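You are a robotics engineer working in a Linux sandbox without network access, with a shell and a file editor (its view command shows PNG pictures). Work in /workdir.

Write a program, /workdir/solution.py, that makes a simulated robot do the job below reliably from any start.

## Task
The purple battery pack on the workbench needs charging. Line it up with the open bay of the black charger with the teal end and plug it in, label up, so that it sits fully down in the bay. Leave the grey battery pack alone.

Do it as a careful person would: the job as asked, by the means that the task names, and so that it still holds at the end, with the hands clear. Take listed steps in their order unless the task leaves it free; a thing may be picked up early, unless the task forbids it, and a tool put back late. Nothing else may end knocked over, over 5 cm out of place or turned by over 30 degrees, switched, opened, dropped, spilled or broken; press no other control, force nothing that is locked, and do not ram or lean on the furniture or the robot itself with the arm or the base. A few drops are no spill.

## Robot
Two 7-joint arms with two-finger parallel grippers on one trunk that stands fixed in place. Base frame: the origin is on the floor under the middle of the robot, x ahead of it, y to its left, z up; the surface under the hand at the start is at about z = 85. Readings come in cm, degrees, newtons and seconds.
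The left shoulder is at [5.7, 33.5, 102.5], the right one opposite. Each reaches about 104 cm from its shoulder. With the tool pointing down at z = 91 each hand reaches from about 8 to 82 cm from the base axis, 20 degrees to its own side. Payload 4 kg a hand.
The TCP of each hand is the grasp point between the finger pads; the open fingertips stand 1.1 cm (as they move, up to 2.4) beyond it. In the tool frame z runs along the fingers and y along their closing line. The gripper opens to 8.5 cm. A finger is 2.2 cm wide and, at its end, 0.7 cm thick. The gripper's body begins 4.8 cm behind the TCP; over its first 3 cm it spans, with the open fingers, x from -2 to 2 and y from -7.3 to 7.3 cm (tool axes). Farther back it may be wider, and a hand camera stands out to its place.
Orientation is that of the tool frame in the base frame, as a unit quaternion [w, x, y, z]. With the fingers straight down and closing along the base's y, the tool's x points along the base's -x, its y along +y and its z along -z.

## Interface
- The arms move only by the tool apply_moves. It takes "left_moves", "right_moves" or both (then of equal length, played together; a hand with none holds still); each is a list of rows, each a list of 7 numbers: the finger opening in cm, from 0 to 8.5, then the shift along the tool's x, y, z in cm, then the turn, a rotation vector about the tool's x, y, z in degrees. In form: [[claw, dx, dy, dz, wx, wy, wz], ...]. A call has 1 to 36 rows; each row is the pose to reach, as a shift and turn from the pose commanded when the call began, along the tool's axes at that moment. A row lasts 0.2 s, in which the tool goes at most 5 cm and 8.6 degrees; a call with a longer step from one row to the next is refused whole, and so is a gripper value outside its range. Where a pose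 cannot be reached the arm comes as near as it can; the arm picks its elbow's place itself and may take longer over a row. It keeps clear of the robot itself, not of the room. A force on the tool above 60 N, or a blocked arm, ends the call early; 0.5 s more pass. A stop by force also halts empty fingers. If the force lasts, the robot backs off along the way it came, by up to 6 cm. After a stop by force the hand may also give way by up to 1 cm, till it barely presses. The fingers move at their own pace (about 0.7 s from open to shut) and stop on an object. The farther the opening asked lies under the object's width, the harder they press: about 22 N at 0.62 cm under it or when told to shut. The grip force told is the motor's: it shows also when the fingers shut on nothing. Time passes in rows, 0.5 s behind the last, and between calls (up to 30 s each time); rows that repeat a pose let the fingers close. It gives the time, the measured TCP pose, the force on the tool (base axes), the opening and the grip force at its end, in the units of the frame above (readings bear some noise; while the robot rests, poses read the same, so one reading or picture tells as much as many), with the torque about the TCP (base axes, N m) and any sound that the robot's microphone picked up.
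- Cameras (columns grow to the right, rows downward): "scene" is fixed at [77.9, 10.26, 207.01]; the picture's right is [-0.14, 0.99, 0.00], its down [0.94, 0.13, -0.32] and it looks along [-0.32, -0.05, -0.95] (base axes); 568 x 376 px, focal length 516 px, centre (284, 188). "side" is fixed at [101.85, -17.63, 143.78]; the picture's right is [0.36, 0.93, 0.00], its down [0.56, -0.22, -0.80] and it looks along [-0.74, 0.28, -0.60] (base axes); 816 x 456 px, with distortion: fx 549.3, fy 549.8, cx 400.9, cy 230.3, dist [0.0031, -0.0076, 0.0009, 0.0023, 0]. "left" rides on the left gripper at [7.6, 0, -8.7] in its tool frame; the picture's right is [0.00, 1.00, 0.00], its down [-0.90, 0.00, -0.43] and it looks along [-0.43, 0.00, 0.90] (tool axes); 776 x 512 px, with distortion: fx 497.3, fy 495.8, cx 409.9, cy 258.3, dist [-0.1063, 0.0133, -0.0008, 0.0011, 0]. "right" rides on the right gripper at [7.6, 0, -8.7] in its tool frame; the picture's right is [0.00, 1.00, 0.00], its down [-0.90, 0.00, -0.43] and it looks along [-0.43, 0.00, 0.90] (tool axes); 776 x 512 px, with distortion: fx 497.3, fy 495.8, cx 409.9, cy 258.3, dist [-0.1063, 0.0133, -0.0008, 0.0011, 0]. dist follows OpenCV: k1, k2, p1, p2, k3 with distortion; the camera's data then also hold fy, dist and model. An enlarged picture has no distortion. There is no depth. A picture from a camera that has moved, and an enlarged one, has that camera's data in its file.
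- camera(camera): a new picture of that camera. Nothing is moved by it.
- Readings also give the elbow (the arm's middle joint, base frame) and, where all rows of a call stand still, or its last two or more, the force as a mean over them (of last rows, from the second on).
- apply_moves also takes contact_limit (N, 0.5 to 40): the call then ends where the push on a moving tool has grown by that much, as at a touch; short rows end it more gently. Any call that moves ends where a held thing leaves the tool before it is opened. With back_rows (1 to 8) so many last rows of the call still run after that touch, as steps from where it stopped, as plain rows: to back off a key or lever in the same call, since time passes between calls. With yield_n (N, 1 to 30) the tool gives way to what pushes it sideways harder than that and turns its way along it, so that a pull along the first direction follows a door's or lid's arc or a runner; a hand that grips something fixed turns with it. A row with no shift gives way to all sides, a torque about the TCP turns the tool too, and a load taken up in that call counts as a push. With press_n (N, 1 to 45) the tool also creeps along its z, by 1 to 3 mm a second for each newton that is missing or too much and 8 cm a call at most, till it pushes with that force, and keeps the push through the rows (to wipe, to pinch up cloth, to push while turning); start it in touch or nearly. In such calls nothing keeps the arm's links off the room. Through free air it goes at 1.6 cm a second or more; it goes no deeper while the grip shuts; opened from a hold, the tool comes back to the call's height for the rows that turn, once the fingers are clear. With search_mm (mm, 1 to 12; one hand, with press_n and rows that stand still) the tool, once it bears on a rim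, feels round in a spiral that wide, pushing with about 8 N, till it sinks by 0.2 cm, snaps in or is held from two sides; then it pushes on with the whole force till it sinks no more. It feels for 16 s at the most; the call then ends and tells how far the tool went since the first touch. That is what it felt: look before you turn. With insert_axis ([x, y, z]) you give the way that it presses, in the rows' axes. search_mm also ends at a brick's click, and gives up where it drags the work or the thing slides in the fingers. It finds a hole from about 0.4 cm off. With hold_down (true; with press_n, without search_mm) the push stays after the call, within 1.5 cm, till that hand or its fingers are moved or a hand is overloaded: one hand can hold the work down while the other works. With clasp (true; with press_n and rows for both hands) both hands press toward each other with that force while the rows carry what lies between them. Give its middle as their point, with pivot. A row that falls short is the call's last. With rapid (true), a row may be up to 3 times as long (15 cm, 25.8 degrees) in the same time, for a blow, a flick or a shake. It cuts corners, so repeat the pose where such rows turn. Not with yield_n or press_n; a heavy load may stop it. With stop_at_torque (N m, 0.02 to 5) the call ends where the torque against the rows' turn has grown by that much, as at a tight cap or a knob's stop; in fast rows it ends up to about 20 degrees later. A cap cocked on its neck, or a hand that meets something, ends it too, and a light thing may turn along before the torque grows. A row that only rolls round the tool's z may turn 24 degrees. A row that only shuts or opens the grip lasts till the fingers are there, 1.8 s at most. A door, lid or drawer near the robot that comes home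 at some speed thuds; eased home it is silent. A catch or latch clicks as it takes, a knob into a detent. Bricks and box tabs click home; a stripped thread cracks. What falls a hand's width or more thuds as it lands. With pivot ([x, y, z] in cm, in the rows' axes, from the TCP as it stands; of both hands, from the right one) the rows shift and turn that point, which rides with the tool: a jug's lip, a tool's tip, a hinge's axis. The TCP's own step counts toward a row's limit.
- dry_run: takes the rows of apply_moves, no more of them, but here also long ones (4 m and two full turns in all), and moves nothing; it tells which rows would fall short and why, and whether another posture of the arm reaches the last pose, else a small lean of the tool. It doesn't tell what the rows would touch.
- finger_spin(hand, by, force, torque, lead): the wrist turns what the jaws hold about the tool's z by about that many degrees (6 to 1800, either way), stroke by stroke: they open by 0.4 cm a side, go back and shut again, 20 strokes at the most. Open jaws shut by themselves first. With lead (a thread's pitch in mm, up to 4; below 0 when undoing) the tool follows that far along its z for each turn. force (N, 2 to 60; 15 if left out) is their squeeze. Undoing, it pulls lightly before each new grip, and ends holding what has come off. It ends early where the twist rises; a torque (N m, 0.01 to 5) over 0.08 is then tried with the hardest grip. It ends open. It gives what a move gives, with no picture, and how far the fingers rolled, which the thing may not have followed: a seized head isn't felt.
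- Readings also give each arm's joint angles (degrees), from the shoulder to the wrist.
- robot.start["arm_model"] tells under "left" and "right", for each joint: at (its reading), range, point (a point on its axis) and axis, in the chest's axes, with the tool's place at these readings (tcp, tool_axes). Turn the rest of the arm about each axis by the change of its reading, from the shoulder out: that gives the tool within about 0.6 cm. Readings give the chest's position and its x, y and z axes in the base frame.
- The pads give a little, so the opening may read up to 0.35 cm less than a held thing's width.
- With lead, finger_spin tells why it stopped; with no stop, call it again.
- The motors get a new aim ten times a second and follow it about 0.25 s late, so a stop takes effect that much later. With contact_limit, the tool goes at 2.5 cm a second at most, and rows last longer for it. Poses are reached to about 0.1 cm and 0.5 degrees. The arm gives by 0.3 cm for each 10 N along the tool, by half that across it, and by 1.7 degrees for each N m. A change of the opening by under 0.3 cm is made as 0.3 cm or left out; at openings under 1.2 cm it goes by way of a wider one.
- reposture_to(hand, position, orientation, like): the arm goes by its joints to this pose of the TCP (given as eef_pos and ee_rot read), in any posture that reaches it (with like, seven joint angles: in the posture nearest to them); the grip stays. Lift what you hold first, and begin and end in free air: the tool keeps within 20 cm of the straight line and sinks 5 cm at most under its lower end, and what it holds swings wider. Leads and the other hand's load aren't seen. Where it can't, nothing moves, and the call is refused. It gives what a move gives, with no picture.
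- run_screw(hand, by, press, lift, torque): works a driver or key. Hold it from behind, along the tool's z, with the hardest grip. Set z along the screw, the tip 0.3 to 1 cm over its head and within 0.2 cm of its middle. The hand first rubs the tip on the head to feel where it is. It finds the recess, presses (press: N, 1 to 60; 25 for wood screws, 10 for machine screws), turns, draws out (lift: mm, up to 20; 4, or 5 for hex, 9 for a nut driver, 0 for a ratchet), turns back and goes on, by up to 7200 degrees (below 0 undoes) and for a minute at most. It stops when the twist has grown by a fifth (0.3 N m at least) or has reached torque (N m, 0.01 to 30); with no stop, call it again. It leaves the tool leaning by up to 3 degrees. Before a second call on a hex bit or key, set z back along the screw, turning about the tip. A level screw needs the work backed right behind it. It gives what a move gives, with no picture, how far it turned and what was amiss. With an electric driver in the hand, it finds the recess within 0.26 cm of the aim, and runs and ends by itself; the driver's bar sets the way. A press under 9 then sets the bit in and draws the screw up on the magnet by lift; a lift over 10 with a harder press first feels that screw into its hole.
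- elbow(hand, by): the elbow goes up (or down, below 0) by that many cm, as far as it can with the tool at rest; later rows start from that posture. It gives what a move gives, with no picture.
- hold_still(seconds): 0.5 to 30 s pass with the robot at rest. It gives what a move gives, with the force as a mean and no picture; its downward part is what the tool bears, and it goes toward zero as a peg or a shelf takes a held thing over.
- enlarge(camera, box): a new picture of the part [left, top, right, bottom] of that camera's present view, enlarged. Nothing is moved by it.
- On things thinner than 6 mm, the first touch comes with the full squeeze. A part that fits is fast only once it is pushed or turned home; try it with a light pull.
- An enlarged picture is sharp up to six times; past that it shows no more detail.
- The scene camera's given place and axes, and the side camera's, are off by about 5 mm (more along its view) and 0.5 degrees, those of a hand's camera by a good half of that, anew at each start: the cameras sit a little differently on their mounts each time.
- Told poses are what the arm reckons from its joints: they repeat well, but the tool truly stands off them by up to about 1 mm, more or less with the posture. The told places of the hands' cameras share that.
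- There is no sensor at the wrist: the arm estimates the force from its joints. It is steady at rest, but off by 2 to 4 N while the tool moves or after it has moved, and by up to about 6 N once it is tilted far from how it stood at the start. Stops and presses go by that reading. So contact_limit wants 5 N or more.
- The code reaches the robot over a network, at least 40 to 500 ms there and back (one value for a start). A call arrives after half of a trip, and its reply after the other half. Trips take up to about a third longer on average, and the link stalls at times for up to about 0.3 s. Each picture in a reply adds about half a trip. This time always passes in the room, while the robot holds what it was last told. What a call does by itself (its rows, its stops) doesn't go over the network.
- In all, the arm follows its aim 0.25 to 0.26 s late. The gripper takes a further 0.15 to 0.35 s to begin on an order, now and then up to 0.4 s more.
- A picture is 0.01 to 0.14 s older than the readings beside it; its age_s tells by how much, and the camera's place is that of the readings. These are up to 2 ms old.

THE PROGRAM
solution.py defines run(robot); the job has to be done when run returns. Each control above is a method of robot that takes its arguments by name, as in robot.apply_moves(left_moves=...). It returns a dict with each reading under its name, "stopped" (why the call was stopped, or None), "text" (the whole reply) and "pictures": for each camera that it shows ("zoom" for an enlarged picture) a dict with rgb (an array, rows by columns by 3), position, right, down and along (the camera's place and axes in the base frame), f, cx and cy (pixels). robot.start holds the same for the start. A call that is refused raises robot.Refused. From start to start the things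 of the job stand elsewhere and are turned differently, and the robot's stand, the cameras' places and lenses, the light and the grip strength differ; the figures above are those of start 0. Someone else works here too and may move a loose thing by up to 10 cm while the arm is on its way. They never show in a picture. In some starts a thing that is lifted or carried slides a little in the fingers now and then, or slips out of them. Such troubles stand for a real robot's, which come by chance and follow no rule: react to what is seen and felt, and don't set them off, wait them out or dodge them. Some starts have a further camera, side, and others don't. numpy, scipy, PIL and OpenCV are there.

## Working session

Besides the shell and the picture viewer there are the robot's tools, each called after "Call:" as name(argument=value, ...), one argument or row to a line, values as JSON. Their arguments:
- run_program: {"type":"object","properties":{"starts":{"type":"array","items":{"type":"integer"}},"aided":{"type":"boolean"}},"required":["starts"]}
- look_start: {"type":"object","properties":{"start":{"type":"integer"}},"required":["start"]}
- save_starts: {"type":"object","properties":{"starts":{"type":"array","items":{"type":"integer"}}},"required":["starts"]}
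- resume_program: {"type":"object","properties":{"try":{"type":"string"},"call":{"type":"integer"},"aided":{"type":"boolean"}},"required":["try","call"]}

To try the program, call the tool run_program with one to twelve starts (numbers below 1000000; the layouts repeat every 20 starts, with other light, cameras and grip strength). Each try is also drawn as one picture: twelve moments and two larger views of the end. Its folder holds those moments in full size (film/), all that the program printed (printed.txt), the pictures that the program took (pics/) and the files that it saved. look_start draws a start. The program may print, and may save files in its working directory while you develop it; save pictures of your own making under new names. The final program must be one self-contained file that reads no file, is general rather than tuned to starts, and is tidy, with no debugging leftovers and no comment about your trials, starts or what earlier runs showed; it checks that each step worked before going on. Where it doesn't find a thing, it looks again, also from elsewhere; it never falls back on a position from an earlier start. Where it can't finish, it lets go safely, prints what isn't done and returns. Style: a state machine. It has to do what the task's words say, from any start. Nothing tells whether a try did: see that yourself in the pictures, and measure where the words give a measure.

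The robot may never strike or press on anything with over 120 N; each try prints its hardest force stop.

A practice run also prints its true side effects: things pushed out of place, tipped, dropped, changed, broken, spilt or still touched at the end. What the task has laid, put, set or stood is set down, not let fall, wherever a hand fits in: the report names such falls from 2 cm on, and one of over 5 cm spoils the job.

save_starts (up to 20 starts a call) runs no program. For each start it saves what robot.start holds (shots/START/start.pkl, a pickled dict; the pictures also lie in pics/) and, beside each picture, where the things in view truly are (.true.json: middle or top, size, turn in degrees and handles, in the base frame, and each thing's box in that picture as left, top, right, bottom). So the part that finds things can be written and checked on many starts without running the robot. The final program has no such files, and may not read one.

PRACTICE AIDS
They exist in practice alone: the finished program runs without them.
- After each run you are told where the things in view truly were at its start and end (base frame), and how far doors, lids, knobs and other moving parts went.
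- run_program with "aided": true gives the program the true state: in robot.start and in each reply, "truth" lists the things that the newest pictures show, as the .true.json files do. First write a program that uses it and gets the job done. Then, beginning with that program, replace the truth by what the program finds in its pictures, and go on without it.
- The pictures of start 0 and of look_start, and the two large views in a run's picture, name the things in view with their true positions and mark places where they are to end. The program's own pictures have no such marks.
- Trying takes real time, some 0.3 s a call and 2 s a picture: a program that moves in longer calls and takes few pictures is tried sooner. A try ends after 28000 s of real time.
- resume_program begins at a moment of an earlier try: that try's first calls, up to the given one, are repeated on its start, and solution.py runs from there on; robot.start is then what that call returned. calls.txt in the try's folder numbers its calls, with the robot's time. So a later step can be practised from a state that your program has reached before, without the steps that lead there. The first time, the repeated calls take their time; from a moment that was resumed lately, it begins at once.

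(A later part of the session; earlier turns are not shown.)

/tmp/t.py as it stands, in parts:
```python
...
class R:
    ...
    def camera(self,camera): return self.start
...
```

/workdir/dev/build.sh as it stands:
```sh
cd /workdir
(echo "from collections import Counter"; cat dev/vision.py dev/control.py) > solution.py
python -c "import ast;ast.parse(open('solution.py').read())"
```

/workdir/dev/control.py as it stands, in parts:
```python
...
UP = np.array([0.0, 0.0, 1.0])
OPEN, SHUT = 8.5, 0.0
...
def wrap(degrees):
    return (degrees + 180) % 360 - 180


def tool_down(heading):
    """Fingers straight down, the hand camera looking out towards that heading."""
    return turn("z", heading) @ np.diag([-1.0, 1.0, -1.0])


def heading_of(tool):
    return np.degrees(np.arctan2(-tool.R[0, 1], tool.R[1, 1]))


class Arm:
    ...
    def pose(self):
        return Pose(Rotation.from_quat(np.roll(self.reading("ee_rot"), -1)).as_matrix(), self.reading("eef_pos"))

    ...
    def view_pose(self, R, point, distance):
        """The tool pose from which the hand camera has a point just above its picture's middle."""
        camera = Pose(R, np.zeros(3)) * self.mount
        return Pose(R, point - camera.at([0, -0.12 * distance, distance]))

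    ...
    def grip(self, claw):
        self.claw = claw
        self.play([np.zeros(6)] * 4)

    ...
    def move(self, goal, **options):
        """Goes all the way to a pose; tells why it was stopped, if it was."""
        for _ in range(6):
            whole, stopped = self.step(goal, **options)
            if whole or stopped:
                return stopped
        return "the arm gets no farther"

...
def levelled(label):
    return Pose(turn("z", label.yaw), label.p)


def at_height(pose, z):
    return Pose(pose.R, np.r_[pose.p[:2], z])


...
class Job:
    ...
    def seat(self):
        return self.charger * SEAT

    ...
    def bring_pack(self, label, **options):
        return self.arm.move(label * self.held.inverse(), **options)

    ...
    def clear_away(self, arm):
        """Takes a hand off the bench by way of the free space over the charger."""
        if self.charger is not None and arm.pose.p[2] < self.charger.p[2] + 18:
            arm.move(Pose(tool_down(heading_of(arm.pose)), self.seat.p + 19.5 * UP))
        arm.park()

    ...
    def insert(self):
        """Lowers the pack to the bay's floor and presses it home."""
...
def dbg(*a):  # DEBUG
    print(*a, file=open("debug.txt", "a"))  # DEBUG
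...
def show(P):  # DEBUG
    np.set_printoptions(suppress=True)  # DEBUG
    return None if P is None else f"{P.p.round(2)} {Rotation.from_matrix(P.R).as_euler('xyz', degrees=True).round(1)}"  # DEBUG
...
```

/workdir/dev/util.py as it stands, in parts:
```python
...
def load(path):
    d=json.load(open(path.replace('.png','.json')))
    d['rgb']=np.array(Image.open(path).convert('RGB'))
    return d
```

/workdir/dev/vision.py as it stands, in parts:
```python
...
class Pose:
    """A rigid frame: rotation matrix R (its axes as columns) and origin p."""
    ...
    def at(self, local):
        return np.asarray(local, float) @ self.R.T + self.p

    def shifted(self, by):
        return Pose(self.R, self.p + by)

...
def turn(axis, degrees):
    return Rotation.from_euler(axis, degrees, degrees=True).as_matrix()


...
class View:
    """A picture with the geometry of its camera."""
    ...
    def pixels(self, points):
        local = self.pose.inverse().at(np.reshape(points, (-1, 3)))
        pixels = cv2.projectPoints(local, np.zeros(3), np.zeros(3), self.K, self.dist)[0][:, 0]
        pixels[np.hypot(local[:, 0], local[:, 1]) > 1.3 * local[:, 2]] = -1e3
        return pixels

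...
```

View /tmp/m.png

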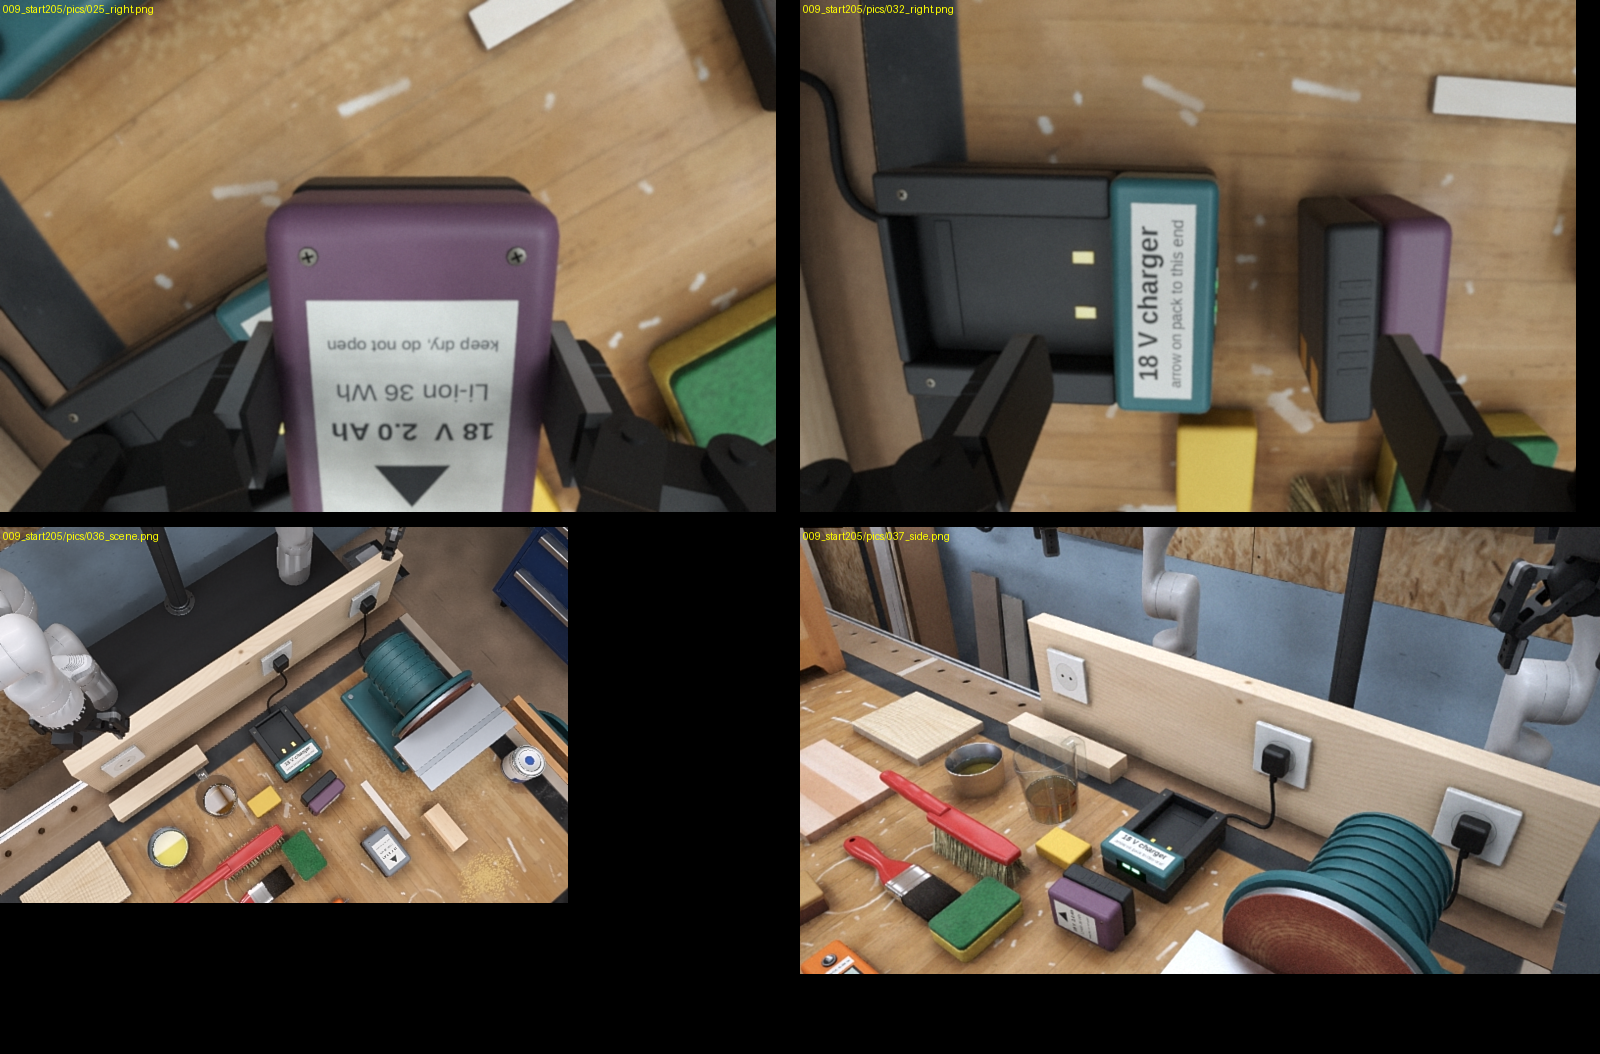

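```bash
cd /workdir && cat dev/util.py; python - <<'E'
import pickle, numpy as np, json, glob
np.set_printoptions(suppress=True, precision=2)
s=pickle.load(open('shots/0/start.pkl','rb'))
m=s['arm_model']['right']
for k,v in m.items(): print(k, np.array(v) if k!='x' else v)
for i in range(20):
    f=glob.glob(f'shots/{i}/pics/*scene.true.json')[0]
    t=json.load(open(f))
    if i==0: print(json.dumps(t)[:900])
    L=t if isinstance(t,list) else t.get('things',t)
    p=[x for x in L if 'purple' in x['name']][0]; c=[x for x in L if 'charger' in x['name']][0]
    k=[k for k in p if k in('middle','top')][0]
    print(i, np.array(p[k])-np.array(c.get('middle',c.get('top'))), p.get('turn',p.get('turned')), end=' | ')
E
```

```text
import json, sys, numpy as np
from PIL import Image
sys.path.insert(0,'/workdir')
from solution import *
def load(path):
    d=json.load(open(path.replace('.png','.json')))
    d['rgb']=np.array(Image.open(path).convert('RGB'))
    return d
at [  1.16  16.44 -33.63  77.13   9.02  88.97 146.23]
range [[-175.  175.]
 [-126.  126.]
 [-175.  175.]
 [   2.  145.]
 [-175.  175.]
 [-117.  117.]
 [-175.  175.]]
point [[  6.   -33.   -12.84]
 [  6.01 -33.54   0.  ]
 [ 11.98 -34.05  20.18]
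 [ 17.58 -33.41  40.46]
 [ 34.54 -21.28  40.22]
 [ 43.33 -15.37  40.05]
 [ 43.34 -15.34  23.3 ]]
axis [[ 0.    0.    1.  ]
 [-0.02  1.    0.  ]
 [-0.28 -0.01 -0.96]
 [-0.55  0.82  0.16]
 [-0.83 -0.56  0.02]
 [-0.56  0.83 -0.  ]
 [-0.   -0.    1.  ]]
slides [False False False False False False False]
tcp [ 43.37 -15.33   9.1 ]
tool_axes [[-1. -0. -0.]
 [-0.  1.  0.]
 [ 0.  0. -1.]]
{"time_s": 0.0, "things": [{"name": "purple battery pack", "centre": [63.6, -0.2, 87.7], "size": [6.6, 9.3, 5.4], "yaw": 4.0, "tilt": 0, "foot_top_z": [85.0, 90.4], "box": [229, 274, 273, 308]}, {"name": "charger bay", "top": [48.0, 2.0, 88.0], "size": [7.2, 9.9], "yaw": 90.0}, {"name": "disc sander plug", "centre": [35.2, 37.0, 97.0], "size": [3.6, 4.0, 4.3], "yaw": 90.0, "tilt": 90, "foot_top_z": [95.0, 99.0], "box": [432, 187, 441, 195]}, {"name": "disc sander", "centre": [63.5, 31.7, 97.6], "size": [26.3, 31.0, 25.3], "yaw": 90.0, "tilt": 0, "foot_top_z": [85.0, 110.3], "box": [328, 225, 458, 376]}, {"name": "sanding disc", "centre": [65.9, 31.0, 99.5], "moves": "turns", "axis": [1.0, 0.0, 0.0], "pivot": [66.0, 31.0, 99.5], "now": -0.0, "shut_open": [0.0, 360.0], "box": [348, 306, 449, 327]}, {"name": "oil jug", "centre": [51.0, -18.0, 90.5], "size": [12.8, 9.0, 11.0], "yaw": -180.0,Traceback (most recent call last):
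  File "<stdin>", line 12, in <module>
IndexError: list index out of range
```

```bash
cd /workdir && cp dev/control.py dev/control_v2.py && cp dev/vision.py dev/vision_v2.py && cat > dev/h_drop.py <<'E'


import json
class Dropper(Job):
    """Practice only: lets the pack go along the carry path and records how it lands."""
    def __init__(self, robot):
        super().__init__(robot)
        self.rng = np.random.default_rng(int(abs(robot.start["right_eef_pos"][0] * 1000 + robot.start["left_eef_pos"][1] * 77)))
        self.drops = 0

    def carry(self):
        arm, rng = self.arm, self.rng
        self.bring_pack(at_height(Pose(levelled(self.pack).R, self.seat.p), self.carry_height))
        x = rng.choice([rng.uniform(0, 5), rng.uniform(-7, 0)], p=[0.6, 0.4])
        here = arm.pose * self.held
        yaw = self.charger.yaw + rng.uniform(0, 1) * wrap(here.yaw - self.charger.yaw) if x < -3 else here.yaw + rng.uniform(-25, 25)
        goal = at_height(Pose(turn("z", yaw), self.charger.at([x, rng.uniform(-1.5, 1.5), 0])), self.carry_height)
        self.bring_pack(goal)
        dbg("DROP", round(x, 1), round(wrap(yaw - self.charger.yaw)))
        arm.grip(OPEN)
        self.held = None
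        arm.move(arm.pose.shifted(8 * UP))
        self.drops += 1
        rep = self.robot.camera(camera="scene")
        rep = self.robot.camera(camera=arm.name)
        find = lambda rep: [t for t in (rep["truth"]["things"] if isinstance(rep["truth"], dict) else rep["truth"]) if "purple" in t["name"]]
        t = find(rep)
        if not t:
            self.clear_away(arm)
            t = find(self.robot.camera(camera="scene"))
        t = t[0]
        dbg("TRUTH", json.dumps(t), "charger", show(self.charger))
        views = []
        for heading in (0, 90 * arm.side):
            arm.move(Pose(tool_down(heading_of(arm.pose)), self.seat.p + 14 * UP))
            arm.move(arm.view_pose(tool_down(heading), np.array(t["centre"]), 27))
            views.append(self.robot.camera(camera=arm.name)["pictures"][arm.name])
        import pickle
        pickle.dump(dict(views=views, truth=t, error=arm.camera_error, charger=(self.charger.R, self.charger.p)), open(f"drop{self.drops}.pkl", "wb"))
        if self.drops >= 4 or abs(t["tilt"]) > 5:
            return None
        return self.survey

    def sight_charger(self):
        if self.arm.camera_error.any():
            self.charger, self.sighted_by = self.keep, self.arm
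            return self.plan
        state = super().sight_charger()
        self.keep = self.charger
        return state


def run(robot):
    Dropper(robot).run()
E
sh dev/build.sh && cat dev/h_drop.py >> solution.py
```

```text
(no output)
```

Call:
run_program(
  starts=[3],
  aided=true,
)

```text
start 3: the program ran to its end; ended at 58 s after 32 calls; force stops 0; side effects: none; picture: runs/010_start3/film.png
truly, at the start (base frame, cm): purple battery pack middle [63.0, 1.4, 87.7], turned 37.0 degrees; charger bay top [43.0, 2.0, 88.0], turned 90.0 degrees; oil jug middle [46.0, -18.0, 90.5], turned -180.0 degrees; battery charger plug middle [30.2, 11.0, 97.0], turned 90.0 degrees; disc sander plug middle [30.2, 37.0, 97.0], turned 90.0 degrees; sanding disc middle [60.9, 31.0, 99.5], turned to -0.0 degrees (shut 0.0, open 360.0); disc sander middle [58.5, 31.7, 97.6], turned 90.0 degrees; hand brush middle [60.5, -24.9, 88.9], turned 90.0 degrees; new deal batten middle [35.0, -27.0, 86.7], turned 90.0 degrees; beeswax block middle [53.0, -10.0, 86.1], turned 90.0 degrees; oil pot middle [49.0, -33.0, 87.5], turned 90.0 degrees; battery charger middle [45.0, 2.0, 87.7], turned 90.0 degrees; battery charger cord middle [33.2, 8.3, 87.4]; disc sander cord middle [35.0, 34.8, 87.2]; scouring sponge middle [68.0, -10.0, 86.6]; paint brush middle [69.0, -26.0, 85.8], turned 90.0 degrees
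truly, at the end (base frame, cm): purple battery pack middle [62.0, 3.9, 88.3], turned -175.0 degrees; charger bay top [43.0, 2.0, 88.0], turned 90.0 degrees; scouring sponge middle [68.0, -10.0, 86.6]; stirring stick middle [71.0, 11.5, 85.2], turned 90.0 degrees; grey battery pack middle [78.0, 5.0, 87.7], turned 90.0 degrees; battery charger middle [45.0, 2.0, 87.7], turned 90.0 degrees; beeswax block middle [53.0, -10.0, 86.1], turned 90.0 degrees; hand brush middle [60.5, -24.9, 88.9], turned 90.0 degrees; sanding disc middle [60.9, 31.0, 99.5], turned to -0.0 degrees (shut 0.0, open 360.0); oil jug middle [46.0, -18.0, 90.5], turned -180.0 degrees; disc sander middle [58.5, 31.7, 97.6], turned 90.0 degrees; rough beech block middle [82.0, 19.0, 87.0], turned 90.0 degrees; moisture meter middle [82.0, -14.3, 86.3], turned 90.0 degrees; battery charger plug middle [30.2, 11.0, 97.0], turned 90.0 degrees; moisture meter key middle [82.0, -18.2, 87.7], slid to -0.0 (shut 0.0, open 0.2); new deal batten middle [35.0, -27.0, 86.7], turned 90.0 degrees
truly, parts that move: sanding disc turns from 0 (shut) to 360 (open) degrees: -0 at the start, -0 to -0 on the way, -0 at the end; moisture meter key slides from 0 (shut) to 2 (open) mm: -0 at the start, -0 to -0 on the way, -0 at the end
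```

```bash
cd /workdir && grep -h "DROP\|TRUTH" runs/010_start3/debug.txt; ls runs/010_start3
```

```text
DROP 2.9 -46
TRUTH {"name": "purple battery pack", "centre": [62.0, 3.9, 88.3], "size": [6.6, 9.3, 5.4], "yaw": -175.0, "tilt": 90, "foot_top_z": [85.0, 91.6]} charger [50.36  2.01 90.5 ] [ 0.  0. -0.]
calls.txt
debug.txt
drop1.pkl
film
film.png
pics
printed.txt
solution.py
```

Call:
run_program(
  starts=[0,1,2,4,5,6,7,8,9,10,11,12],
  aided=true,
)

```text
start 0: the program ran to its end; ended at 115 s after 53 calls; force stops 0; side effects: none; picture: runs/011_start0/film.png
truly, at the start (base frame, cm): purple battery pack middle [63.6, -0.2, 87.7], turned 4.0 degrees; charger bay top [48.0, 2.0, 88.0], turned 90.0 degrees; disc sander plug middle [35.2, 37.0, 97.0], turned 90.0 degrees; disc sander middle [63.5, 31.7, 97.6], turned 90.0 degrees; sanding disc middle [65.9, 31.0, 99.5], turned to -0.0 degrees (shut 0.0, open 360.0); oil jug middle [51.0, -18.0, 90.5], turned -180.0 degrees; battery charger plug middle [35.2, 11.0, 97.0], turned 90.0 degrees; disc sander cord middle [40.0, 34.8, 87.2]; new deal batten middle [40.0, -27.0, 86.7], turned 90.0 degrees; beeswax block middle [58.0, -10.0, 86.1], turned 90.0 degrees; battery charger cord middle [38.2, 8.3, 87.4]; battery charger middle [50.0, 2.0, 87.7], turned 90.0 degrees; hand brush middle [65.5, -24.9, 88.9], turned 90.0 degrees; oil pot middle [54.0, -33.0, 87.5], turned 90.0 degrees; scouring sponge middle [73.0, -10.0, 86.6]; stirring stick middle [76.0, 11.5, 85.2], turned 90.0 degrees
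truly, at the end (base frame, cm): purple battery pack middle [64.3, 2.8, 88.3], turned 55.0 degrees; charger bay top [48.0, 2.0, 88.0], turned 90.0 degrees; battery charger middle [50.0, 2.0, 87.7], turned 90.0 degrees; beeswax block middle [58.0, -10.0, 86.1], turned 90.0 degrees; scouring sponge middle [73.0, -10.0, 86.6]; stirring stick middle [76.0, 11.5, 85.2], turned 90.0 degrees; grey battery pack middle [83.0, 5.0, 87.7], turned 90.0 degrees; oil jug middle [51.0, -18.0, 90.5], turned -180.0 degrees; hand brush middle [65.5, -24.9, 88.9], turned 90.0 degrees; battery charger plug middle [35.2, 11.0, 97.0], turned 90.0 degrees; sanding disc middle [65.9, 31.0, 99.5], turned to -0.0 degrees (shut 0.0, open 360.0); battery charger cord middle [38.2, 8.3, 87.4]; disc sander middle [63.5, 31.7, 97.6], turned 90.0 degrees; new deal batten middle [40.0, -27.0, 86.7], turned 90.0 degrees; rough beech block middle [87.0, 19.0, 87.0], turned 90.0 degrees; moisture meter middle [87.0, -14.3, 86.3], turned 90.0 degrees
truly, parts that move: sanding disc turns from 0 (shut) to 360 (open) degrees: -0 at the start, -0 to -0 on the way, -0 at the end

start 1: the program ran to its end; ended at 154 s after 83 calls; force stops 0; side effects: none; picture: runs/011_start1/film.png
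truly, at the start (base frame, cm): purple battery pack middle [67.0, -0.7, 87.7], turned -1.0 degrees; charger bay top [48.1, -3.0, 88.0], turned 90.0 degrees; disc sander plug middle [35.2, 32.0, 97.0], turned 90.0 degrees; battery charger plug middle [35.2, 6.0, 97.0], turned 90.0 degrees; oil jug middle [51.0, -23.0, 90.5], turned -180.0 degrees; disc sander middle [63.5, 26.7, 97.6], turned 90.0 degrees; sanding disc middle [65.9, 26.0, 99.5], turned to -0.0 degrees (shut 0.0, open 360.0); disc sander cord middle [40.0, 29.8, 87.2]; new deal batten middle [40.0, -32.0, 86.7], turned 90.0 degrees; battery charger middle [50.0, -3.0, 87.7], turned 90.0 degrees; beeswax block middle [58.0, -15.0, 86.1], turned 90.0 degrees; battery charger cord middle [38.2, 3.3, 87.4]; hand brush middle [65.5, -29.9, 88.9], turned 90.0 degrees; oil pot middle [54.0, -38.0, 87.5], turned 90.0 degrees; scouring sponge middle [73.0, -15.0, 86.6]; paint brush middle [74.0, -31.0, 85.8], turned 90.0 degrees
truly, at the end (base frame, cm): purple battery pack middle [64.2, -4.2, 88.3], turned 112.0 degrees; charger bay top [48.1, -3.0, 88.0], turned 90.0 degrees; battery charger middle [50.0, -3.0, 87.7], turned 90.0 degrees; beeswax block middle [58.0, -15.0, 86.1], turned 90.0 degrees; disc sander plug middle [35.2, 32.0, 97.0], turned 90.0 degrees; scouring sponge middle [73.0, -15.0, 86.6]; stirring stick middle [76.0, 6.5, 85.2], turned 90.0 degrees; grey battery pack middle [83.0, 0.1, 87.7], turned 90.0 degrees; hand brush middle [65.5, -29.9, 88.9], turned 90.0 degrees; oil jug middle [51.0, -23.0, 90.5], turned -180.0 degrees; sanding disc middle [65.9, 26.0, 99.5], turned to -0.0 degrees (shut 0.0, open 360.0); battery charger plug middle [35.2, 6.0, 97.0], turned 90.0 degrees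; disc sander middle [63.5, 26.7, 97.6], turned 90.0 degrees; battery charger cord middle [38.2, 3.3, 87.4]; disc sander cord middle [40.0, 29.8, 87.2]; rough beech block middle [87.0, 14.0, 87.0], turned 90.0 degrees
truly, parts that move: sanding disc turns from 0 (shut) to 360 (open) degrees: -0 at the start, -0 to -0 on the way, -0 at the end; moisture meter key slides from 0 (shut) to 2 (open) mm: -0 at the start, -0 to -0 on the way, -0 at the end
The pack slipped out of the fingers.

start 2: the program ran to its end; ended at 57 s after 35 calls; force stops 0; side effects: none; picture: runs/011_start2/film.png
truly, at the start (base frame, cm): purple battery pack middle [65.5, -0.5, 87.7], turned 98.0 degrees; charger bay top [48.1, -3.0, 88.0], turned 90.0 degrees; battery charger plug middle [35.2, 6.0, 97.0], turned 90.0 degrees; disc sander plug middle [35.2, 32.0, 97.0], turned 90.0 degrees; oil jug middle [51.0, -23.0, 90.5], turned -180.0 degrees; disc sander middle [63.5, 26.7, 97.6], turned 90.0 degrees; new deal batten middle [40.0, -32.0, 86.7], turned 90.0 degrees; battery charger cord middle [38.2, 3.3, 87.4]; sanding disc middle [65.9, 26.0, 99.5], turned to -0.0 degrees (shut 0.0, open 360.0); disc sander cord middle [40.0, 29.8, 87.2]; battery charger middle [50.0, -3.0, 87.7], turned 90.0 degrees; beeswax block middle [58.0, -15.0, 86.1], turned 90.0 degrees; oil pot middle [54.0, -38.0, 87.5], turned 90.0 degrees; hand brush middle [65.5, -29.9, 88.9], turned 90.0 degrees; scouring sponge middle [73.0, -15.0, 86.6]; stirring stick middle [76.0, 6.5, 85.2], turned 90.0 degrees
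truly, at the end (base frame, cm): purple battery pack middle [65.7, -1.5, 89.6], turned 113.0 degrees; charger bay top [48.0, -3.0, 88.0], turned 90.0 degrees; battery charger middle [50.0, -3.0, 87.7], turned 90.0 degrees; disc sander plug middle [35.2, 32.0, 97.0], turned 90.0 degrees; beeswax block middle [58.0, -15.0, 86.1], turned 90.0 degrees; scouring sponge middle [73.0, -15.0, 86.6]; stirring stick middle [76.0, 6.5, 85.2], turned 90.0 degrees; grey battery pack middle [83.0, 0.0, 87.7], turned 90.0 degrees; sanding disc middle [65.9, 26.0, 99.5], turned to -0.0 degrees (shut 0.0, open 360.0); battery charger plug middle [35.2, 6.0, 97.0], turned 90.0 degrees; oil jug middle [51.0, -23.0, 90.5], turned -180.0 degrees; hand brush middle [65.5, -29.9, 88.9], turned 90.0 degrees; disc sander middle [63.5, 26.7, 97.6], turned 90.0 degrees; battery charger cord middle [38.2, 3.3, 87.4]; disc sander cord middle [40.0, 29.8, 87.2]; rough beech block middle [87.0, 14.0, 87.0], turned 90.0 degrees
truly, parts that move: sanding disc turns from 0 (shut) to 360 (open) degrees: -0 at the start, -0 to -0 on the way, -0 at the end

start 4: the program ran to its end; ended at 59 s after 34 calls; force stops 0; side effects: none; picture: runs/011_start4/film.png
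truly, at the start (base frame, cm): purple battery pack middle [67.9, -6.3, 87.7], turned 34.0 degrees; charger bay top [48.1, -8.0, 88.0], turned 90.0 degrees; disc sander plug middle [35.2, 27.0, 97.0], turned 90.0 degrees; battery charger plug middle [35.2, 1.0, 97.0], turned 90.0 degrees; oil jug middle [51.0, -28.0, 90.5], turned -180.0 degrees; disc sander middle [63.5, 21.7, 97.6], turned 90.0 degrees; sanding disc middle [66.0, 21.0, 99.5], turned to -0.0 degrees (shut 0.0, open 360.0); disc sander cord middle [40.0, 24.8, 87.2]; new deal batten middle [40.0, -37.0, 86.7], turned 90.0 degrees; battery charger middle [50.0, -8.0, 87.7], turned 90.0 degrees; battery charger cord middle [38.2, -1.7, 87.4]; beeswax block middle [58.0, -20.0, 86.1], turned 90.0 degrees; hand brush middle [65.5, -34.9, 88.9], turned 90.0 degrees; oil pot middle [54.0, -43.0, 87.5], turned 90.0 degrees; scouring sponge middle [73.0, -20.0, 86.6]; paint brush middle [74.0, -36.0, 85.8], turned 90.0 degrees
truly, at the end (base frame, cm): purple battery pack middle [48.8, -7.8, 92.0], turned 91.0 degrees; charger bay top [48.0, -8.0, 88.0], turned 90.0 degrees; battery charger plug middle [35.2, 1.0, 97.0], turned 90.0 degrees; battery charger middle [50.0, -8.0, 87.7], turned 90.0 degrees; disc sander plug middle [35.2, 27.0, 97.0], turned 90.0 degrees; battery charger cord middle [38.2, -1.7, 87.4]; beeswax block middle [58.0, -20.0, 86.1], turned 90.0 degrees; oil jug middle [51.0, -28.0, 90.5], turned -180.0 degrees; disc sander middle [63.5, 21.7, 97.6], turned 90.0 degrees; sanding disc middle [66.0, 21.0, 99.5], turned to -0.0 degrees (shut 0.0, open 360.0); disc sander cord middle [40.0, 24.8, 87.2]; hand brush middle [65.5, -34.9, 88.9], turned 90.0 degrees; scouring sponge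 middle [73.0, -20.0, 86.6]; stirring stick middle [76.0, 1.5, 85.2], turned 90.0 degrees; new deal batten middle [40.0, -37.0, 86.7], turned 90.0 degrees; grey battery pack middle [83.0, -5.0, 87.7], turned 90.0 degrees
truly, parts that move: sanding disc turns from 0 (shut) to 360 (open) degrees: -0 at the start, -0 to -0 on the way, -0 at the end; moisture meter key slides from 0 (shut) to 2 (open) mm: -0 at the start, -0 to -0 on the way, -0 at the end

start 5: the program ran to its end; ended at 64 s after 37 calls; force stops 0; side effects: none; picture: runs/011_start5/film.png
truly, at the start (base frame, cm): purple battery pack middle [66.5, -0.5, 87.7], turned -30.0 degrees; charger bay top [48.1, -3.0, 88.0], turned 90.0 degrees; battery charger plug middle [35.2, 6.0, 97.0], turned 90.0 degrees; oil jug middle [51.0, -23.0, 90.5], turned -180.0 degrees; disc sander plug middle [35.2, 32.0, 97.0], turned 90.0 degrees; new deal batten middle [40.0, -32.0, 86.7], turned 90.0 degrees; battery charger middle [50.0, -3.0, 87.7], turned 90.0 degrees; beeswax block middle [58.0, -15.0, 86.1], turned 90.0 degrees; battery charger cord middle [38.2, 3.3, 87.4]; hand brush middle [65.5, -29.9, 88.9], turned 90.0 degrees; oil pot middle [54.0, -38.0, 87.5], turned 90.0 degrees; disc sander cord middle [40.0, 29.8, 87.2]; disc sander middle [63.5, 26.7, 97.6], turned 90.0 degrees; sanding disc middle [65.9, 26.0, 99.5], turned to -0.0 degrees (shut 0.0, open 360.0); scouring sponge middle [73.0, -15.0, 86.6]; paint brush middle [74.0, -31.0, 85.8], turned 90.0 degrees
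truly, at the end (base frame, cm): purple battery pack middle [64.2, -6.6, 88.3], turned -59.0 degrees; charger bay top [48.1, -3.0, 88.0], turned 90.0 degrees; beeswax block middle [58.0, -15.0, 86.1], turned 90.0 degrees; battery charger middle [50.0, -3.0, 87.7], turned 90.0 degrees; scouring sponge middle [73.0, -15.0, 86.6]; disc sander plug middle [35.2, 32.0, 97.0], turned 90.0 degrees; hand brush middle [65.5, -29.9, 88.9], turned 90.0 degrees; stirring stick middle [76.0, 6.5, 85.2], turned 90.0 degrees; grey battery pack middle [83.0, 0.0, 87.7], turned 90.0 degrees; oil jug middle [51.0, -23.0, 90.5], turned -180.0 degrees; battery charger plug middle [35.2, 6.0, 97.0], turned 90.0 degrees; sanding disc middle [65.9, 26.0, 99.5], turned to -0.0 degrees (shut 0.0, open 360.0); battery charger cord middle [38.2, 3.3, 87.4]; moisture meter middle [87.0, -19.3, 86.3], turned 90.0 degrees; paint brush middle [74.0, -31.0, 85.8], turned 90.0 degrees; disc sander cord middle [40.0, 29.8, 87.2]
truly, parts that move: sanding disc turns from 0 (shut) to 360 (open) degrees: -0 at the start, -0 to -0 on the way, -0 at the end; moisture meter key slides from 0 (shut) to 2 (open) mm: -0 at the start, -0 to -0 on the way, -0 at the end

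start 6: the program ran to its end; ended at 93 s after 55 calls; force stops 0; side effects: none; picture: runs/011_start6/film.png
truly, at the start (base frame, cm): purple battery pack middle [61.5, 8.0, 87.7], turned -89.0 degrees; charger bay top [48.1, -3.0, 88.0], turned 90.0 degrees; disc sander plug middle [35.2, 32.0, 97.0], turned 90.0 degrees; battery charger plug middle [35.2, 6.0, 97.0], turned 90.0 degrees; oil jug middle [51.0, -23.0, 90.5], turned -180.0 degrees; disc sander middle [63.5, 26.7, 97.6], turned 90.0 degrees; disc sander cord middle [40.0, 29.8, 87.2]; new deal batten middle [40.0, -32.0, 86.7], turned 90.0 degrees; sanding disc middle [65.9, 26.0, 99.5], turned to -0.0 degrees (shut 0.0, open 360.0); battery charger middle [50.0, -3.0, 87.7], turned 90.0 degrees; beeswax block middle [58.0, -15.0, 86.1], turned 90.0 degrees; battery charger cord middle [38.2, 3.3, 87.4]; hand brush middle [65.5, -29.9, 88.9], turned 90.0 degrees; oil pot middle [54.0, -38.0, 87.5], turned 90.0 degrees; scouring sponge middle [73.0, -15.0, 86.6]; paint brush middle [74.0, -31.0, 85.8], turned 90.0 degrees
truly, at the end (base frame, cm): purple battery pack middle [53.6, -3.6, 93.2], turned -106.0 degrees; charger bay top [48.1, -3.0, 88.0], turned 90.0 degrees; disc sander plug middle [35.2, 32.0, 97.0], turned 90.0 degrees; disc sander cord middle [40.0, 29.8, 87.2]; new deal batten middle [40.0, -32.0, 86.7], turned 90.0 degrees; oil jug middle [51.0, -23.0, 90.5], turned -180.0 degrees; disc sander middle [63.5, 26.7, 97.6], turned 90.0 degrees; battery charger plug middle [35.2, 6.0, 97.0], turned 90.0 degrees; sanding disc middle [65.9, 26.0, 99.5], turned to -0.0 degrees (shut 0.0, open 360.0); oil pot middle [54.0, -38.0, 87.5], turned 90.0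 degrees; hand brush middle [65.5, -29.9, 88.9], turned 90.0 degrees
truly, parts that move: sanding disc turns from 0 (shut) to 360 (open) degrees: -0 at the start, -0 to -0 on the way, -0 at the end
Not done: the purple pack is not seated in the charger.

start 7: the program ran to its end; ended at 63 s after 35 calls; force stops 0; side effects: none; picture: runs/011_start7/film.png
truly, at the start (base frame, cm): purple battery pack middle [62.7, -0.4, 87.7], turned -63.0 degrees; charger bay top [43.0, 2.0, 88.0], turned 90.0 degrees; battery charger plug middle [30.2, 11.0, 97.0], turned 90.0 degrees; sanding disc middle [61.0, 31.0, 99.5], turned to -0.0 degrees (shut 0.0, open 360.0); disc sander middle [58.5, 31.6, 97.6], turned 90.0 degrees; oil jug middle [46.0, -18.0, 90.5], turned -180.0 degrees; battery charger cord middle [33.2, 8.2, 87.4]; battery charger middle [45.0, 2.0, 87.7], turned 90.0 degrees; disc sander plug middle [30.2, 37.0, 97.0], turned 90.0 degrees; new deal batten middle [35.0, -27.0, 86.7], turned 90.0 degrees; disc sander cord middle [35.1, 34.8, 87.2]; beeswax block middle [53.0, -10.0, 86.1], turned 90.0 degrees; hand brush middle [60.5, -25.0, 88.9], turned 90.0 degrees; oil pot middle [49.0, -33.0, 87.5], turned 90.0 degrees; stirring stick middle [71.0, 11.5, 85.2], turned 90.0 degrees; scouring sponge middle [68.0, -10.0, 86.6]
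truly, at the end (base frame, cm): purple battery pack middle [61.0, 2.6, 89.6], turned -86.0 degrees; charger bay top [43.0, 2.0, 88.0], turned 90.0 degrees; scouring sponge middle [68.0, -10.0, 86.6]; battery charger middle [45.0, 2.0, 87.7], turned 90.0 degrees; beeswax block middle [53.0, -10.0, 86.1], turned 90.0 degrees; stirring stick middle [71.0, 11.5, 85.2], turned 90.0 degrees; grey battery pack middle [78.0, 5.0, 87.7], turned 90.0 degrees; hand brush middle [60.5, -25.0, 88.9], turned 90.0 degrees; oil jug middle [46.0, -18.0, 90.5], turned -180.0 degrees; sanding disc middle [61.0, 31.0, 99.5], turned to -0.0 degrees (shut 0.0, open 360.0); disc sander middle [58.5, 31.6, 97.6], turned 90.0 degrees; battery charger plug middle [30.2, 11.0, 97.0], turned 90.0 degrees; rough beech block middle [82.0, 19.0, 87.0], turned 90.0 degrees; moisture meter middle [82.0, -14.3, 86.3], turned 90.0 degrees; moisture meter key middle [82.0, -18.2, 87.7], slid to -0.0 (shut 0.0, open 0.2); battery charger cord middle [33.2, 8.2, 87.4]
truly, parts that move: sanding disc turns from 0 (shut) to 360 (open) degrees: -0 at the start, -0 to -0 on the way, -0 at the end; moisture meter key slides from 0 (shut) to 2 (open) mm: -0 at the start, -0 to -0 on the way, -0 at the end

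start 8: the program ran to its end; ended at 102 s after 68 calls; force stops 0; side effects: none; picture: runs/011_start8/film.png
truly, at the start (base frame, cm): purple battery pack middle [62.6, -2.9, 87.7], turned 94.0 degrees; charger bay top [43.0, -3.0, 88.0], turned 90.0 degrees; battery charger plug middle [30.2, 6.0, 97.0], turned 90.0 degrees; disc sander middle [58.5, 26.6, 97.6], turned 90.0 degrees; oil jug middle [46.0, -23.0, 90.5], turned -180.0 degrees; sanding disc middle [61.0, 26.0, 99.5], turned to -0.0 degrees (shut 0.0, open 360.0); disc sander plug middle [30.2, 32.0, 97.0], turned 90.0 degrees; beeswax block middle [53.0, -15.0, 86.1], turned 90.0 degrees; disc sander cord middle [35.1, 29.8, 87.2]; battery charger middle [45.0, -3.0, 87.7], turned 90.0 degrees; battery charger cord middle [33.2, 3.2, 87.4]; hand brush middle [60.5, -30.0, 88.9], turned 90.0 degrees; new deal batten middle [35.0, -32.0, 86.7], turned 90.0 degrees; oil pot middle [49.0, -38.0, 87.5], turned 90.0 degrees; scouring sponge middle [68.0, -15.0, 86.6]; paint brush middle [69.0, -31.0, 85.8], turned 90.0 degrees
truly, at the end (base frame, cm): purple battery pack middle [61.2, -0.2, 89.6], turned 104.0 degrees; charger bay top [43.0, -3.0, 88.0], turned 90.0 degrees; disc sander plug middle [30.2, 32.0, 97.0], turned 90.0 degrees; stirring stick middle [71.0, 6.5, 85.2], turned 90.0 degrees; battery charger middle [45.0, -3.0, 87.7], turned 90.0 degrees; grey battery pack middle [78.0, 0.0, 87.7], turned 90.0 degrees; sanding disc middle [61.0, 26.0, 99.5], turned to -0.0 degrees (shut 0.0, open 360.0); scouring sponge middle [68.0, -15.0, 86.6]; beeswax block middle [53.0, -15.0, 86.1], turned 90.0 degrees; disc sander middle [58.5, 26.6, 97.6], turned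 90.0 degrees; rough beech block middle [82.0, 14.0, 87.0], turned 90.0 degrees; hand brush middle [60.5, -30.0, 88.9], turned 90.0 degrees; battery charger plug middle [30.2, 6.0, 97.0], turned 90.0 degrees; oil jug middle [46.0, -23.0, 90.5], turned -180.0 degrees; disc sander cord middle [35.1, 29.8, 87.2]; battery charger cord middle [33.2, 3.2, 87.4]
truly, parts that move: sanding disc turns from 0 (shut) to 360 (open) degrees: -0 at the start, -0 to -0 on the way, -0 at the end
The pack slipped out of the fingers.
The pack slipped out of the fingers.
The pack slipped out of the fingers.

start 9: the program ran to its end; ended at 60 s after 33 calls; force stops 0; side effects: none; picture: runs/011_start9/film.png
truly, at the start (base frame, cm): purple battery pack middle [65.0, -2.9, 87.7], turned -92.0 degrees; charger bay top [48.1, -3.0, 88.0], turned 90.0 degrees; battery charger plug middle [35.2, 6.0, 97.0], turned 90.0 degrees; oil jug middle [51.0, -23.0, 90.5], turned -180.0 degrees; disc sander plug middle [35.2, 32.0, 97.0], turned 90.0 degrees; new deal batten middle [40.0, -32.0, 86.7], turned 90.0 degrees; battery charger middle [50.0, -3.0, 87.7], turned 90.0 degrees; beeswax block middle [58.0, -15.0, 86.1], turned 90.0 degrees; battery charger cord middle [38.2, 3.3, 87.4]; hand brush middle [65.5, -29.9, 88.9], turned 90.0 degrees; disc sander cord middle [40.0, 29.8, 87.2]; oil pot middle [54.0, -38.0, 87.5], turned 90.0 degrees; disc sander middle [63.5, 26.7, 97.6], turned 90.0 degrees; sanding disc middle [65.9, 26.0, 99.5], turned to -0.0 degrees (shut 0.0, open 360.0); scouring sponge middle [73.0, -15.0, 86.6]; paint brush middle [74.0, -31.0, 85.8], turned 90.0 degrees
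truly, at the end (base frame, cm): purple battery pack middle [64.4, -3.6, 89.6], turned -61.0 degrees; charger bay top [48.0, -3.0, 88.0], turned 90.0 degrees; battery charger middle [50.0, -3.0, 87.7], turned 90.0 degrees; disc sander plug middle [35.2, 32.0, 97.0], turned 90.0 degrees; beeswax block middle [58.0, -15.0, 86.1], turned 90.0 degrees; scouring sponge middle [73.0, -15.0, 86.6]; stirring stick middle [76.0, 6.5, 85.2], turned 90.0 degrees; grey battery pack middle [83.0, 0.0, 87.7], turned 90.0 degrees; oil jug middle [51.0, -23.0, 90.5], turned -180.0 degrees; hand brush middle [65.5, -29.9, 88.9], turned 90.0 degrees; sanding disc middle [65.9, 26.0, 99.5], turned to -0.0 degrees (shut 0.0, open 360.0); battery charger plug middle [35.2, 6.0, 97.0], turned 90.0 degrees; disc sander middle [63.5, 26.7, 97.6], turned 90.0 degrees; battery charger cord middle [38.2, 3.3, 87.4]; disc sander cord middle [40.0, 29.8, 87.2]; rough beech block middle [87.0, 14.0, 87.0], turned 90.0 degrees
truly, parts that move: sanding disc turns from 0 (shut) to 360 (open) degrees: -0 at the start, -0 to -0 on the way, -0 at the end; moisture meter key slides from 0 (shut) to 2 (open) mm: -0 at the start, -0 to -0 on the way, -0 at the end

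start 10: the program ran to its end; ended at 86 s after 54 calls; force stops 0; side effects: none; picture: runs/011_start10/film.png
truly, at the start (base frame, cm): purple battery pack middle [60.9, -3.9, 87.7], turned 38.0 degrees; charger bay top [43.1, -3.0, 88.0], turned 90.0 degrees; battery charger plug middle [30.2, 6.0, 97.0], turned 90.0 degrees; oil jug middle [46.0, -23.0, 90.5], turned -180.0 degrees; disc sander plug middle [30.2, 32.0, 97.0], turned 90.0 degrees; new deal batten middle [35.0, -32.0, 86.7], turned 90.0 degrees; battery charger cord middle [33.2, 3.3, 87.4]; beeswax block middle [53.0, -15.0, 86.1], turned 90.0 degrees; hand brush middle [60.5, -29.9, 88.9], turned 90.0 degrees; disc sander middle [58.5, 26.7, 97.6], turned 90.0 degrees; battery charger middle [45.0, -3.0, 87.7], turned 90.0 degrees; oil pot middle [49.0, -38.0, 87.5], turned 90.0 degrees; sanding disc middle [60.9, 26.0, 99.5], turned to -0.0 degrees (shut 0.0, open 360.0); disc sander cord middle [35.0, 29.8, 87.2]; scouring sponge middle [68.0, -15.0, 86.6]; paint brush middle [69.0, -31.0, 85.8], turned 90.0 degrees
truly, at the end (base frame, cm): purple battery pack middle [48.5, -2.8, 93.2], turned 22.0 degrees; charger bay top [43.1, -3.0, 88.0], turned 90.0 degrees; disc sander plug middle [30.2, 32.0, 97.0], turned 90.0 degrees; disc sander middle [58.5, 26.7, 97.6], turned 90.0 degrees; sanding disc middle [60.9, 26.0, 99.5], turned to -0.0 degrees (shut 0.0, open 360.0); oil jug middle [46.0, -23.0, 90.5], turned -180.0 degrees; disc sander cord middle [35.0, 29.8, 87.2]; new deal batten middle [35.0, -32.0, 86.7], turned 90.0 degrees; oil pot middle [49.0, -38.0, 87.5], turned 90.0 degrees; battery charger plug middle [30.2, 6.0, 97.0], turned 90.0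 degrees; hand brush middle [60.5, -29.9, 88.9], turned 90.0 degrees; beeswax block middle [53.0, -15.0, 86.1], turned 90.0 degrees; rough pine board middle [45.0, -60.0, 85.9], turned 90.0 degrees
truly, parts that move: sanding disc turns from 0 (shut) to 360 (open) degrees: -0 at the start, -0 to -0 on the way, -0 at the end; moisture meter key slides from 0 (shut) to 2 (open) mm: -0 at the start, -0 to -0 on the way, -0 at the end
Not done: the purple pack is not seated in the charger.

start 11: the program ran to its end; ended at 179 s after 101 calls; force stops 0; side effects: none; picture: runs/011_start11/film.png
truly, at the start (base frame, cm): purple battery pack middle [66.3, -1.5, 87.7], turned -166.0 degrees; charger bay top [48.1, -3.0, 88.0], turned 90.0 degrees; battery charger plug middle [35.2, 6.0, 97.0], turned 90.0 degrees; oil jug middle [51.0, -23.0, 90.5], turned -180.0 degrees; new deal batten middle [40.0, -32.0, 86.7], turned 90.0 degrees; disc sander plug middle [35.2, 32.0, 97.0], turned 90.0 degrees; beeswax block middle [58.0, -15.0, 86.1], turned 90.0 degrees; battery charger middle [50.0, -3.0, 87.7], turned 90.0 degrees; hand brush middle [65.5, -29.9, 88.9], turned 90.0 degrees; battery charger cord middle [38.2, 3.3, 87.4]; oil pot middle [54.0, -38.0, 87.5], turned 90.0 degrees; disc sander cord middle [40.0, 29.8, 87.2]; disc sander middle [63.5, 26.7, 97.6], turned 90.0 degrees; sanding disc middle [65.9, 26.0, 99.5], turned to -0.0 degrees (shut 0.0, open 360.0); scouring sponge middle [73.0, -15.0, 86.6]; paint brush middle [74.0, -31.0, 85.8], turned 90.0 degrees
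truly, at the end (base frame, cm): purple battery pack middle [65.4, -5.8, 88.3], turned -180.0 degrees; charger bay top [48.1, -3.0, 88.0], turned 90.0 degrees; battery charger middle [50.0, -3.0, 87.7], turned 90.0 degrees; beeswax block middle [58.0, -15.0, 86.1], turned 90.0 degrees; oil jug middle [51.0, -23.0, 90.5], turned -180.0 degrees; scouring sponge middle [73.0, -15.0, 86.6]; battery charger plug middle [35.2, 6.0, 97.0], turned 90.0 degrees; hand brush middle [65.5, -29.9, 88.9], turned 90.0 degrees; battery charger cord middle [38.2, 3.3, 87.4]; stirring stick middle [76.0, 6.5, 85.2], turned 90.0 degrees; grey battery pack middle [83.0, 0.0, 87.7], turned 90.0 degrees; sanding disc middle [65.9, 26.0, 99.5], turned to -0.0 degrees (shut 0.0, open 360.0); disc sander middle [63.5, 26.7, 97.6], turned 90.0 degrees; new deal batten middle [40.0, -32.0, 86.7], turned 90.0 degrees; paint brush middle [74.0, -31.0, 85.8], turned 90.0 degrees; moisture meter middle [87.0, -19.3, 86.3], turned 90.0 degrees
truly, parts that move: sanding disc turns from 0 (shut) to 360 (open) degrees: -0 at the start, -0 to -0 on the way, -0 at the end
The pack slipped out of the fingers.
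The pack slipped out of the fingers.

start 12: the program ran to its end; ended at 267 s after 150 calls; force stops 0; side effects: none; picture: runs/011_start12/film.png
truly, at the start (base frame, cm): purple battery pack middle [65.9, -3.8, 87.7], turned -48.0 degrees; charger bay top [48.0, -3.0, 88.0], turned 90.0 degrees; battery charger plug middle [35.2, 6.0, 97.0], turned 90.0 degrees; disc sander plug middle [35.2, 32.0, 97.0], turned 90.0 degrees; oil jug middle [51.0, -23.0, 90.5], turned -180.0 degrees; battery charger cord middle [38.2, 3.2, 87.4]; new deal batten middle [40.0, -32.0, 86.7], turned 90.0 degrees; disc sander cord middle [40.1, 29.8, 87.2]; battery charger middle [50.0, -3.0, 87.7], turned 90.0 degrees; disc sander middle [63.5, 26.6, 97.6], turned 90.0 degrees; oil pot middle [54.0, -38.0, 87.5], turned 90.0 degrees; beeswax block middle [58.0, -15.0, 86.1], turned 90.0 degrees; hand brush middle [65.5, -30.0, 88.9], turned 90.0 degrees; sanding disc middle [66.0, 26.0, 99.5], turned to -0.0 degrees (shut 0.0, open 360.0)
truly, at the end (base frame, cm): purple battery pack middle [56.0, -3.7, 93.2], turned 19.0 degrees; charger bay top [48.1, -3.0, 88.0], turned 90.0 degrees; disc sander plug middle [35.2, 32.0, 97.0], turned 90.0 degrees; disc sander cord middle [40.1, 29.8, 87.2]; new deal batten middle [40.0, -32.0, 86.7], turned 90.0 degrees; oil jug middle [51.0, -23.0, 90.5], turned -180.0 degrees; disc sander middle [63.5, 26.6, 97.6], turned 90.0 degrees; battery charger plug middle [35.2, 6.0, 97.0], turned 90.0 degrees; sanding disc middle [66.0, 26.0, 99.5], turned to -0.0 degrees (shut 0.0, open 360.0); oil pot middle [54.0, -38.0, 87.5], turned 90.0 degrees; hand brush middle [65.5, -30.0, 88.9], turned 90.0 degrees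; beeswax block middle [58.0, -15.0, 86.1], turned 90.0 degrees
truly, parts that move: sanding disc turns from 0 (shut) to 360 (open) degrees: -0 at the start, -0 to -0 on the way, -0 at the end; moisture meter key slides from 0 (shut) to 2 (open) mm: -0 at the start, -0 to -0 on the way, -0 at the end
The pack slipped out of the fingers.
The pack slipped out of the fingers.
The pack slipped out of the fingers.
Not done: the purple pack is not seated in the charger.
```

```bash
cd /workdir && for d in runs/011_start*; do echo -n "$(basename $d): "; grep -h "DROP\|TRUTH" $d/debug.txt | sed -e 's/TRUTH.*"centre": \(\[[^]]*\]\).*"yaw": \([-0-9.]*\), "tilt": \([0-9]*\).*/\1 yaw \2 tilt \3 |/' | tr '\n' ' '; echo; done; grep -A14 "State: survey" runs/011_start6/debug.txt | tail -32 | grep -v "right\|left" ; ls runs/011_start6/pics | tail -24 | grep png | tr '\n' ' '
```

```text
011_start0: DROP 2.8 -66 [64.3, 2.8, 88.3] yaw 55.0 tilt 90 | 
011_start1: DROP 2.9 -112 [64.2, -4.2, 88.3] yaw 112.0 tilt 90 | 
011_start10: DROP -1.6 -68 [48.5, -2.8, 93.2] yaw 22.0 tilt 0 | 
011_start11: DROP -3.4 50 [51.3, -4.7, 93.1] yaw 132.0 tilt 5 | DROP 4.8 67 [65.4, -5.8, 88.3] yaw -180.0 tilt 90 | 
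011_start12: DROP -6.2 -92 [49.0, -2.6, 92.7] yaw -2.0 tilt 0 | DROP 4.3 -114 [49.7, -2.8, 92.7] yaw 0.0 tilt 0 | DROP 0.8 -71 [56.0, -3.7, 93.2] yaw 19.0 tilt 0 | 
011_start2: DROP 4.1 30 [65.7, -1.5, 89.6] yaw 113.0 tilt 90 | 
011_start4: DROP -5.4 -9 [48.8, -7.8, 92.0] yaw 91.0 tilt 18 | 
011_start5: DROP 3.9 -109 [64.2, -6.6, 88.3] yaw -59.0 tilt 90 | 
011_start6: DROP -2.2 163 [53.6, -3.6, 93.2] yaw -106.0 tilt 0 | 
011_start7: DROP 2.5 -169 [61.0, 2.6, 89.6] yaw -86.0 tilt 90 | 
011_start8: DROP 2.6 -30 [61.2, -0.2, 89.6] yaw 104.0 tilt 90 | 
011_start9: DROP 4.8 168 [64.4, -3.6, 89.6] yaw -61.0 tilt 90 | 
State: survey
    pack [61.08  8.7  91.62] [  -0.1   -0.  -179.7] charger [55.17 -2.27 91.53] [ 0.   0.  -0.1]
State: plan
State: sight_charger
    charger [55.22 -3.34 90.59] [0.  0.  0.2]
    charger [55.26 -2.84 90.63] [ 0.  -0.   0.3]
    error [ 0.25 -0.03  0.13]
--
State: survey
    pack None charger None
    pack [50.17 -4.12 92.8 ] [  0.2  -0.4 164.7] charger None
    pack [50.17 -4.12 92.8 ] [  0.2  -0.4 164.7] charger None
    pack [50.17 -4.12 92.8 ] [  0.2  -0.4 164.7] charger None
    pack [50.17 -4.12 92.8 ] [  0.2  -0.4 164.7] charger None
    pack [50.17 -4.12 92.8 ] [  0.2  -0.4 164.7] charger None
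037_scene.png 038_left.png 041_left.png 045_left.png 049_scene.png 050_side.png 052_right.png 055_right.png 058_right.png 062_left.png 064_left.png 067_left.png 
```

```bash
cd /workdir && cat > dev/t_drop.py <<'E'
import pickle,glob,sys
sys.path.insert(0,'/workdir/dev')
from util import *
ims=[]
for s in (0,2,5,7,9,11):
    f=sorted(glob.glob(f'runs/011_start{s}/drop*.pkl'))[-1]
    d=pickle.load(open(f,'rb'))
    for p in d['views']:
        v=View(p); c=v.pixels(np.array(d['truth']['centre']))[0].astype(int)
        im=np.array(p['rgb']).copy()
        cs,_=cv2.findContours(v.masks['purple'],cv2.RETR_LIST,cv2.CHAIN_APPROX_NONE)
        cv2.drawContours(im,cs,-1,(0,255,0),1)
        im=np.pad(im,((200,200),(200,200),(0,0)))[c[1]+40:c[1]+360,c[0]+40:c[0]+360]
        ims.append(im)
Image.fromarray(np.vstack([np.hstack(ims[i:i+4]) for i in (0,4,8)])).save('/tmp/m.png')
E
python dev/t_drop.py
```

```text
(no output)
```

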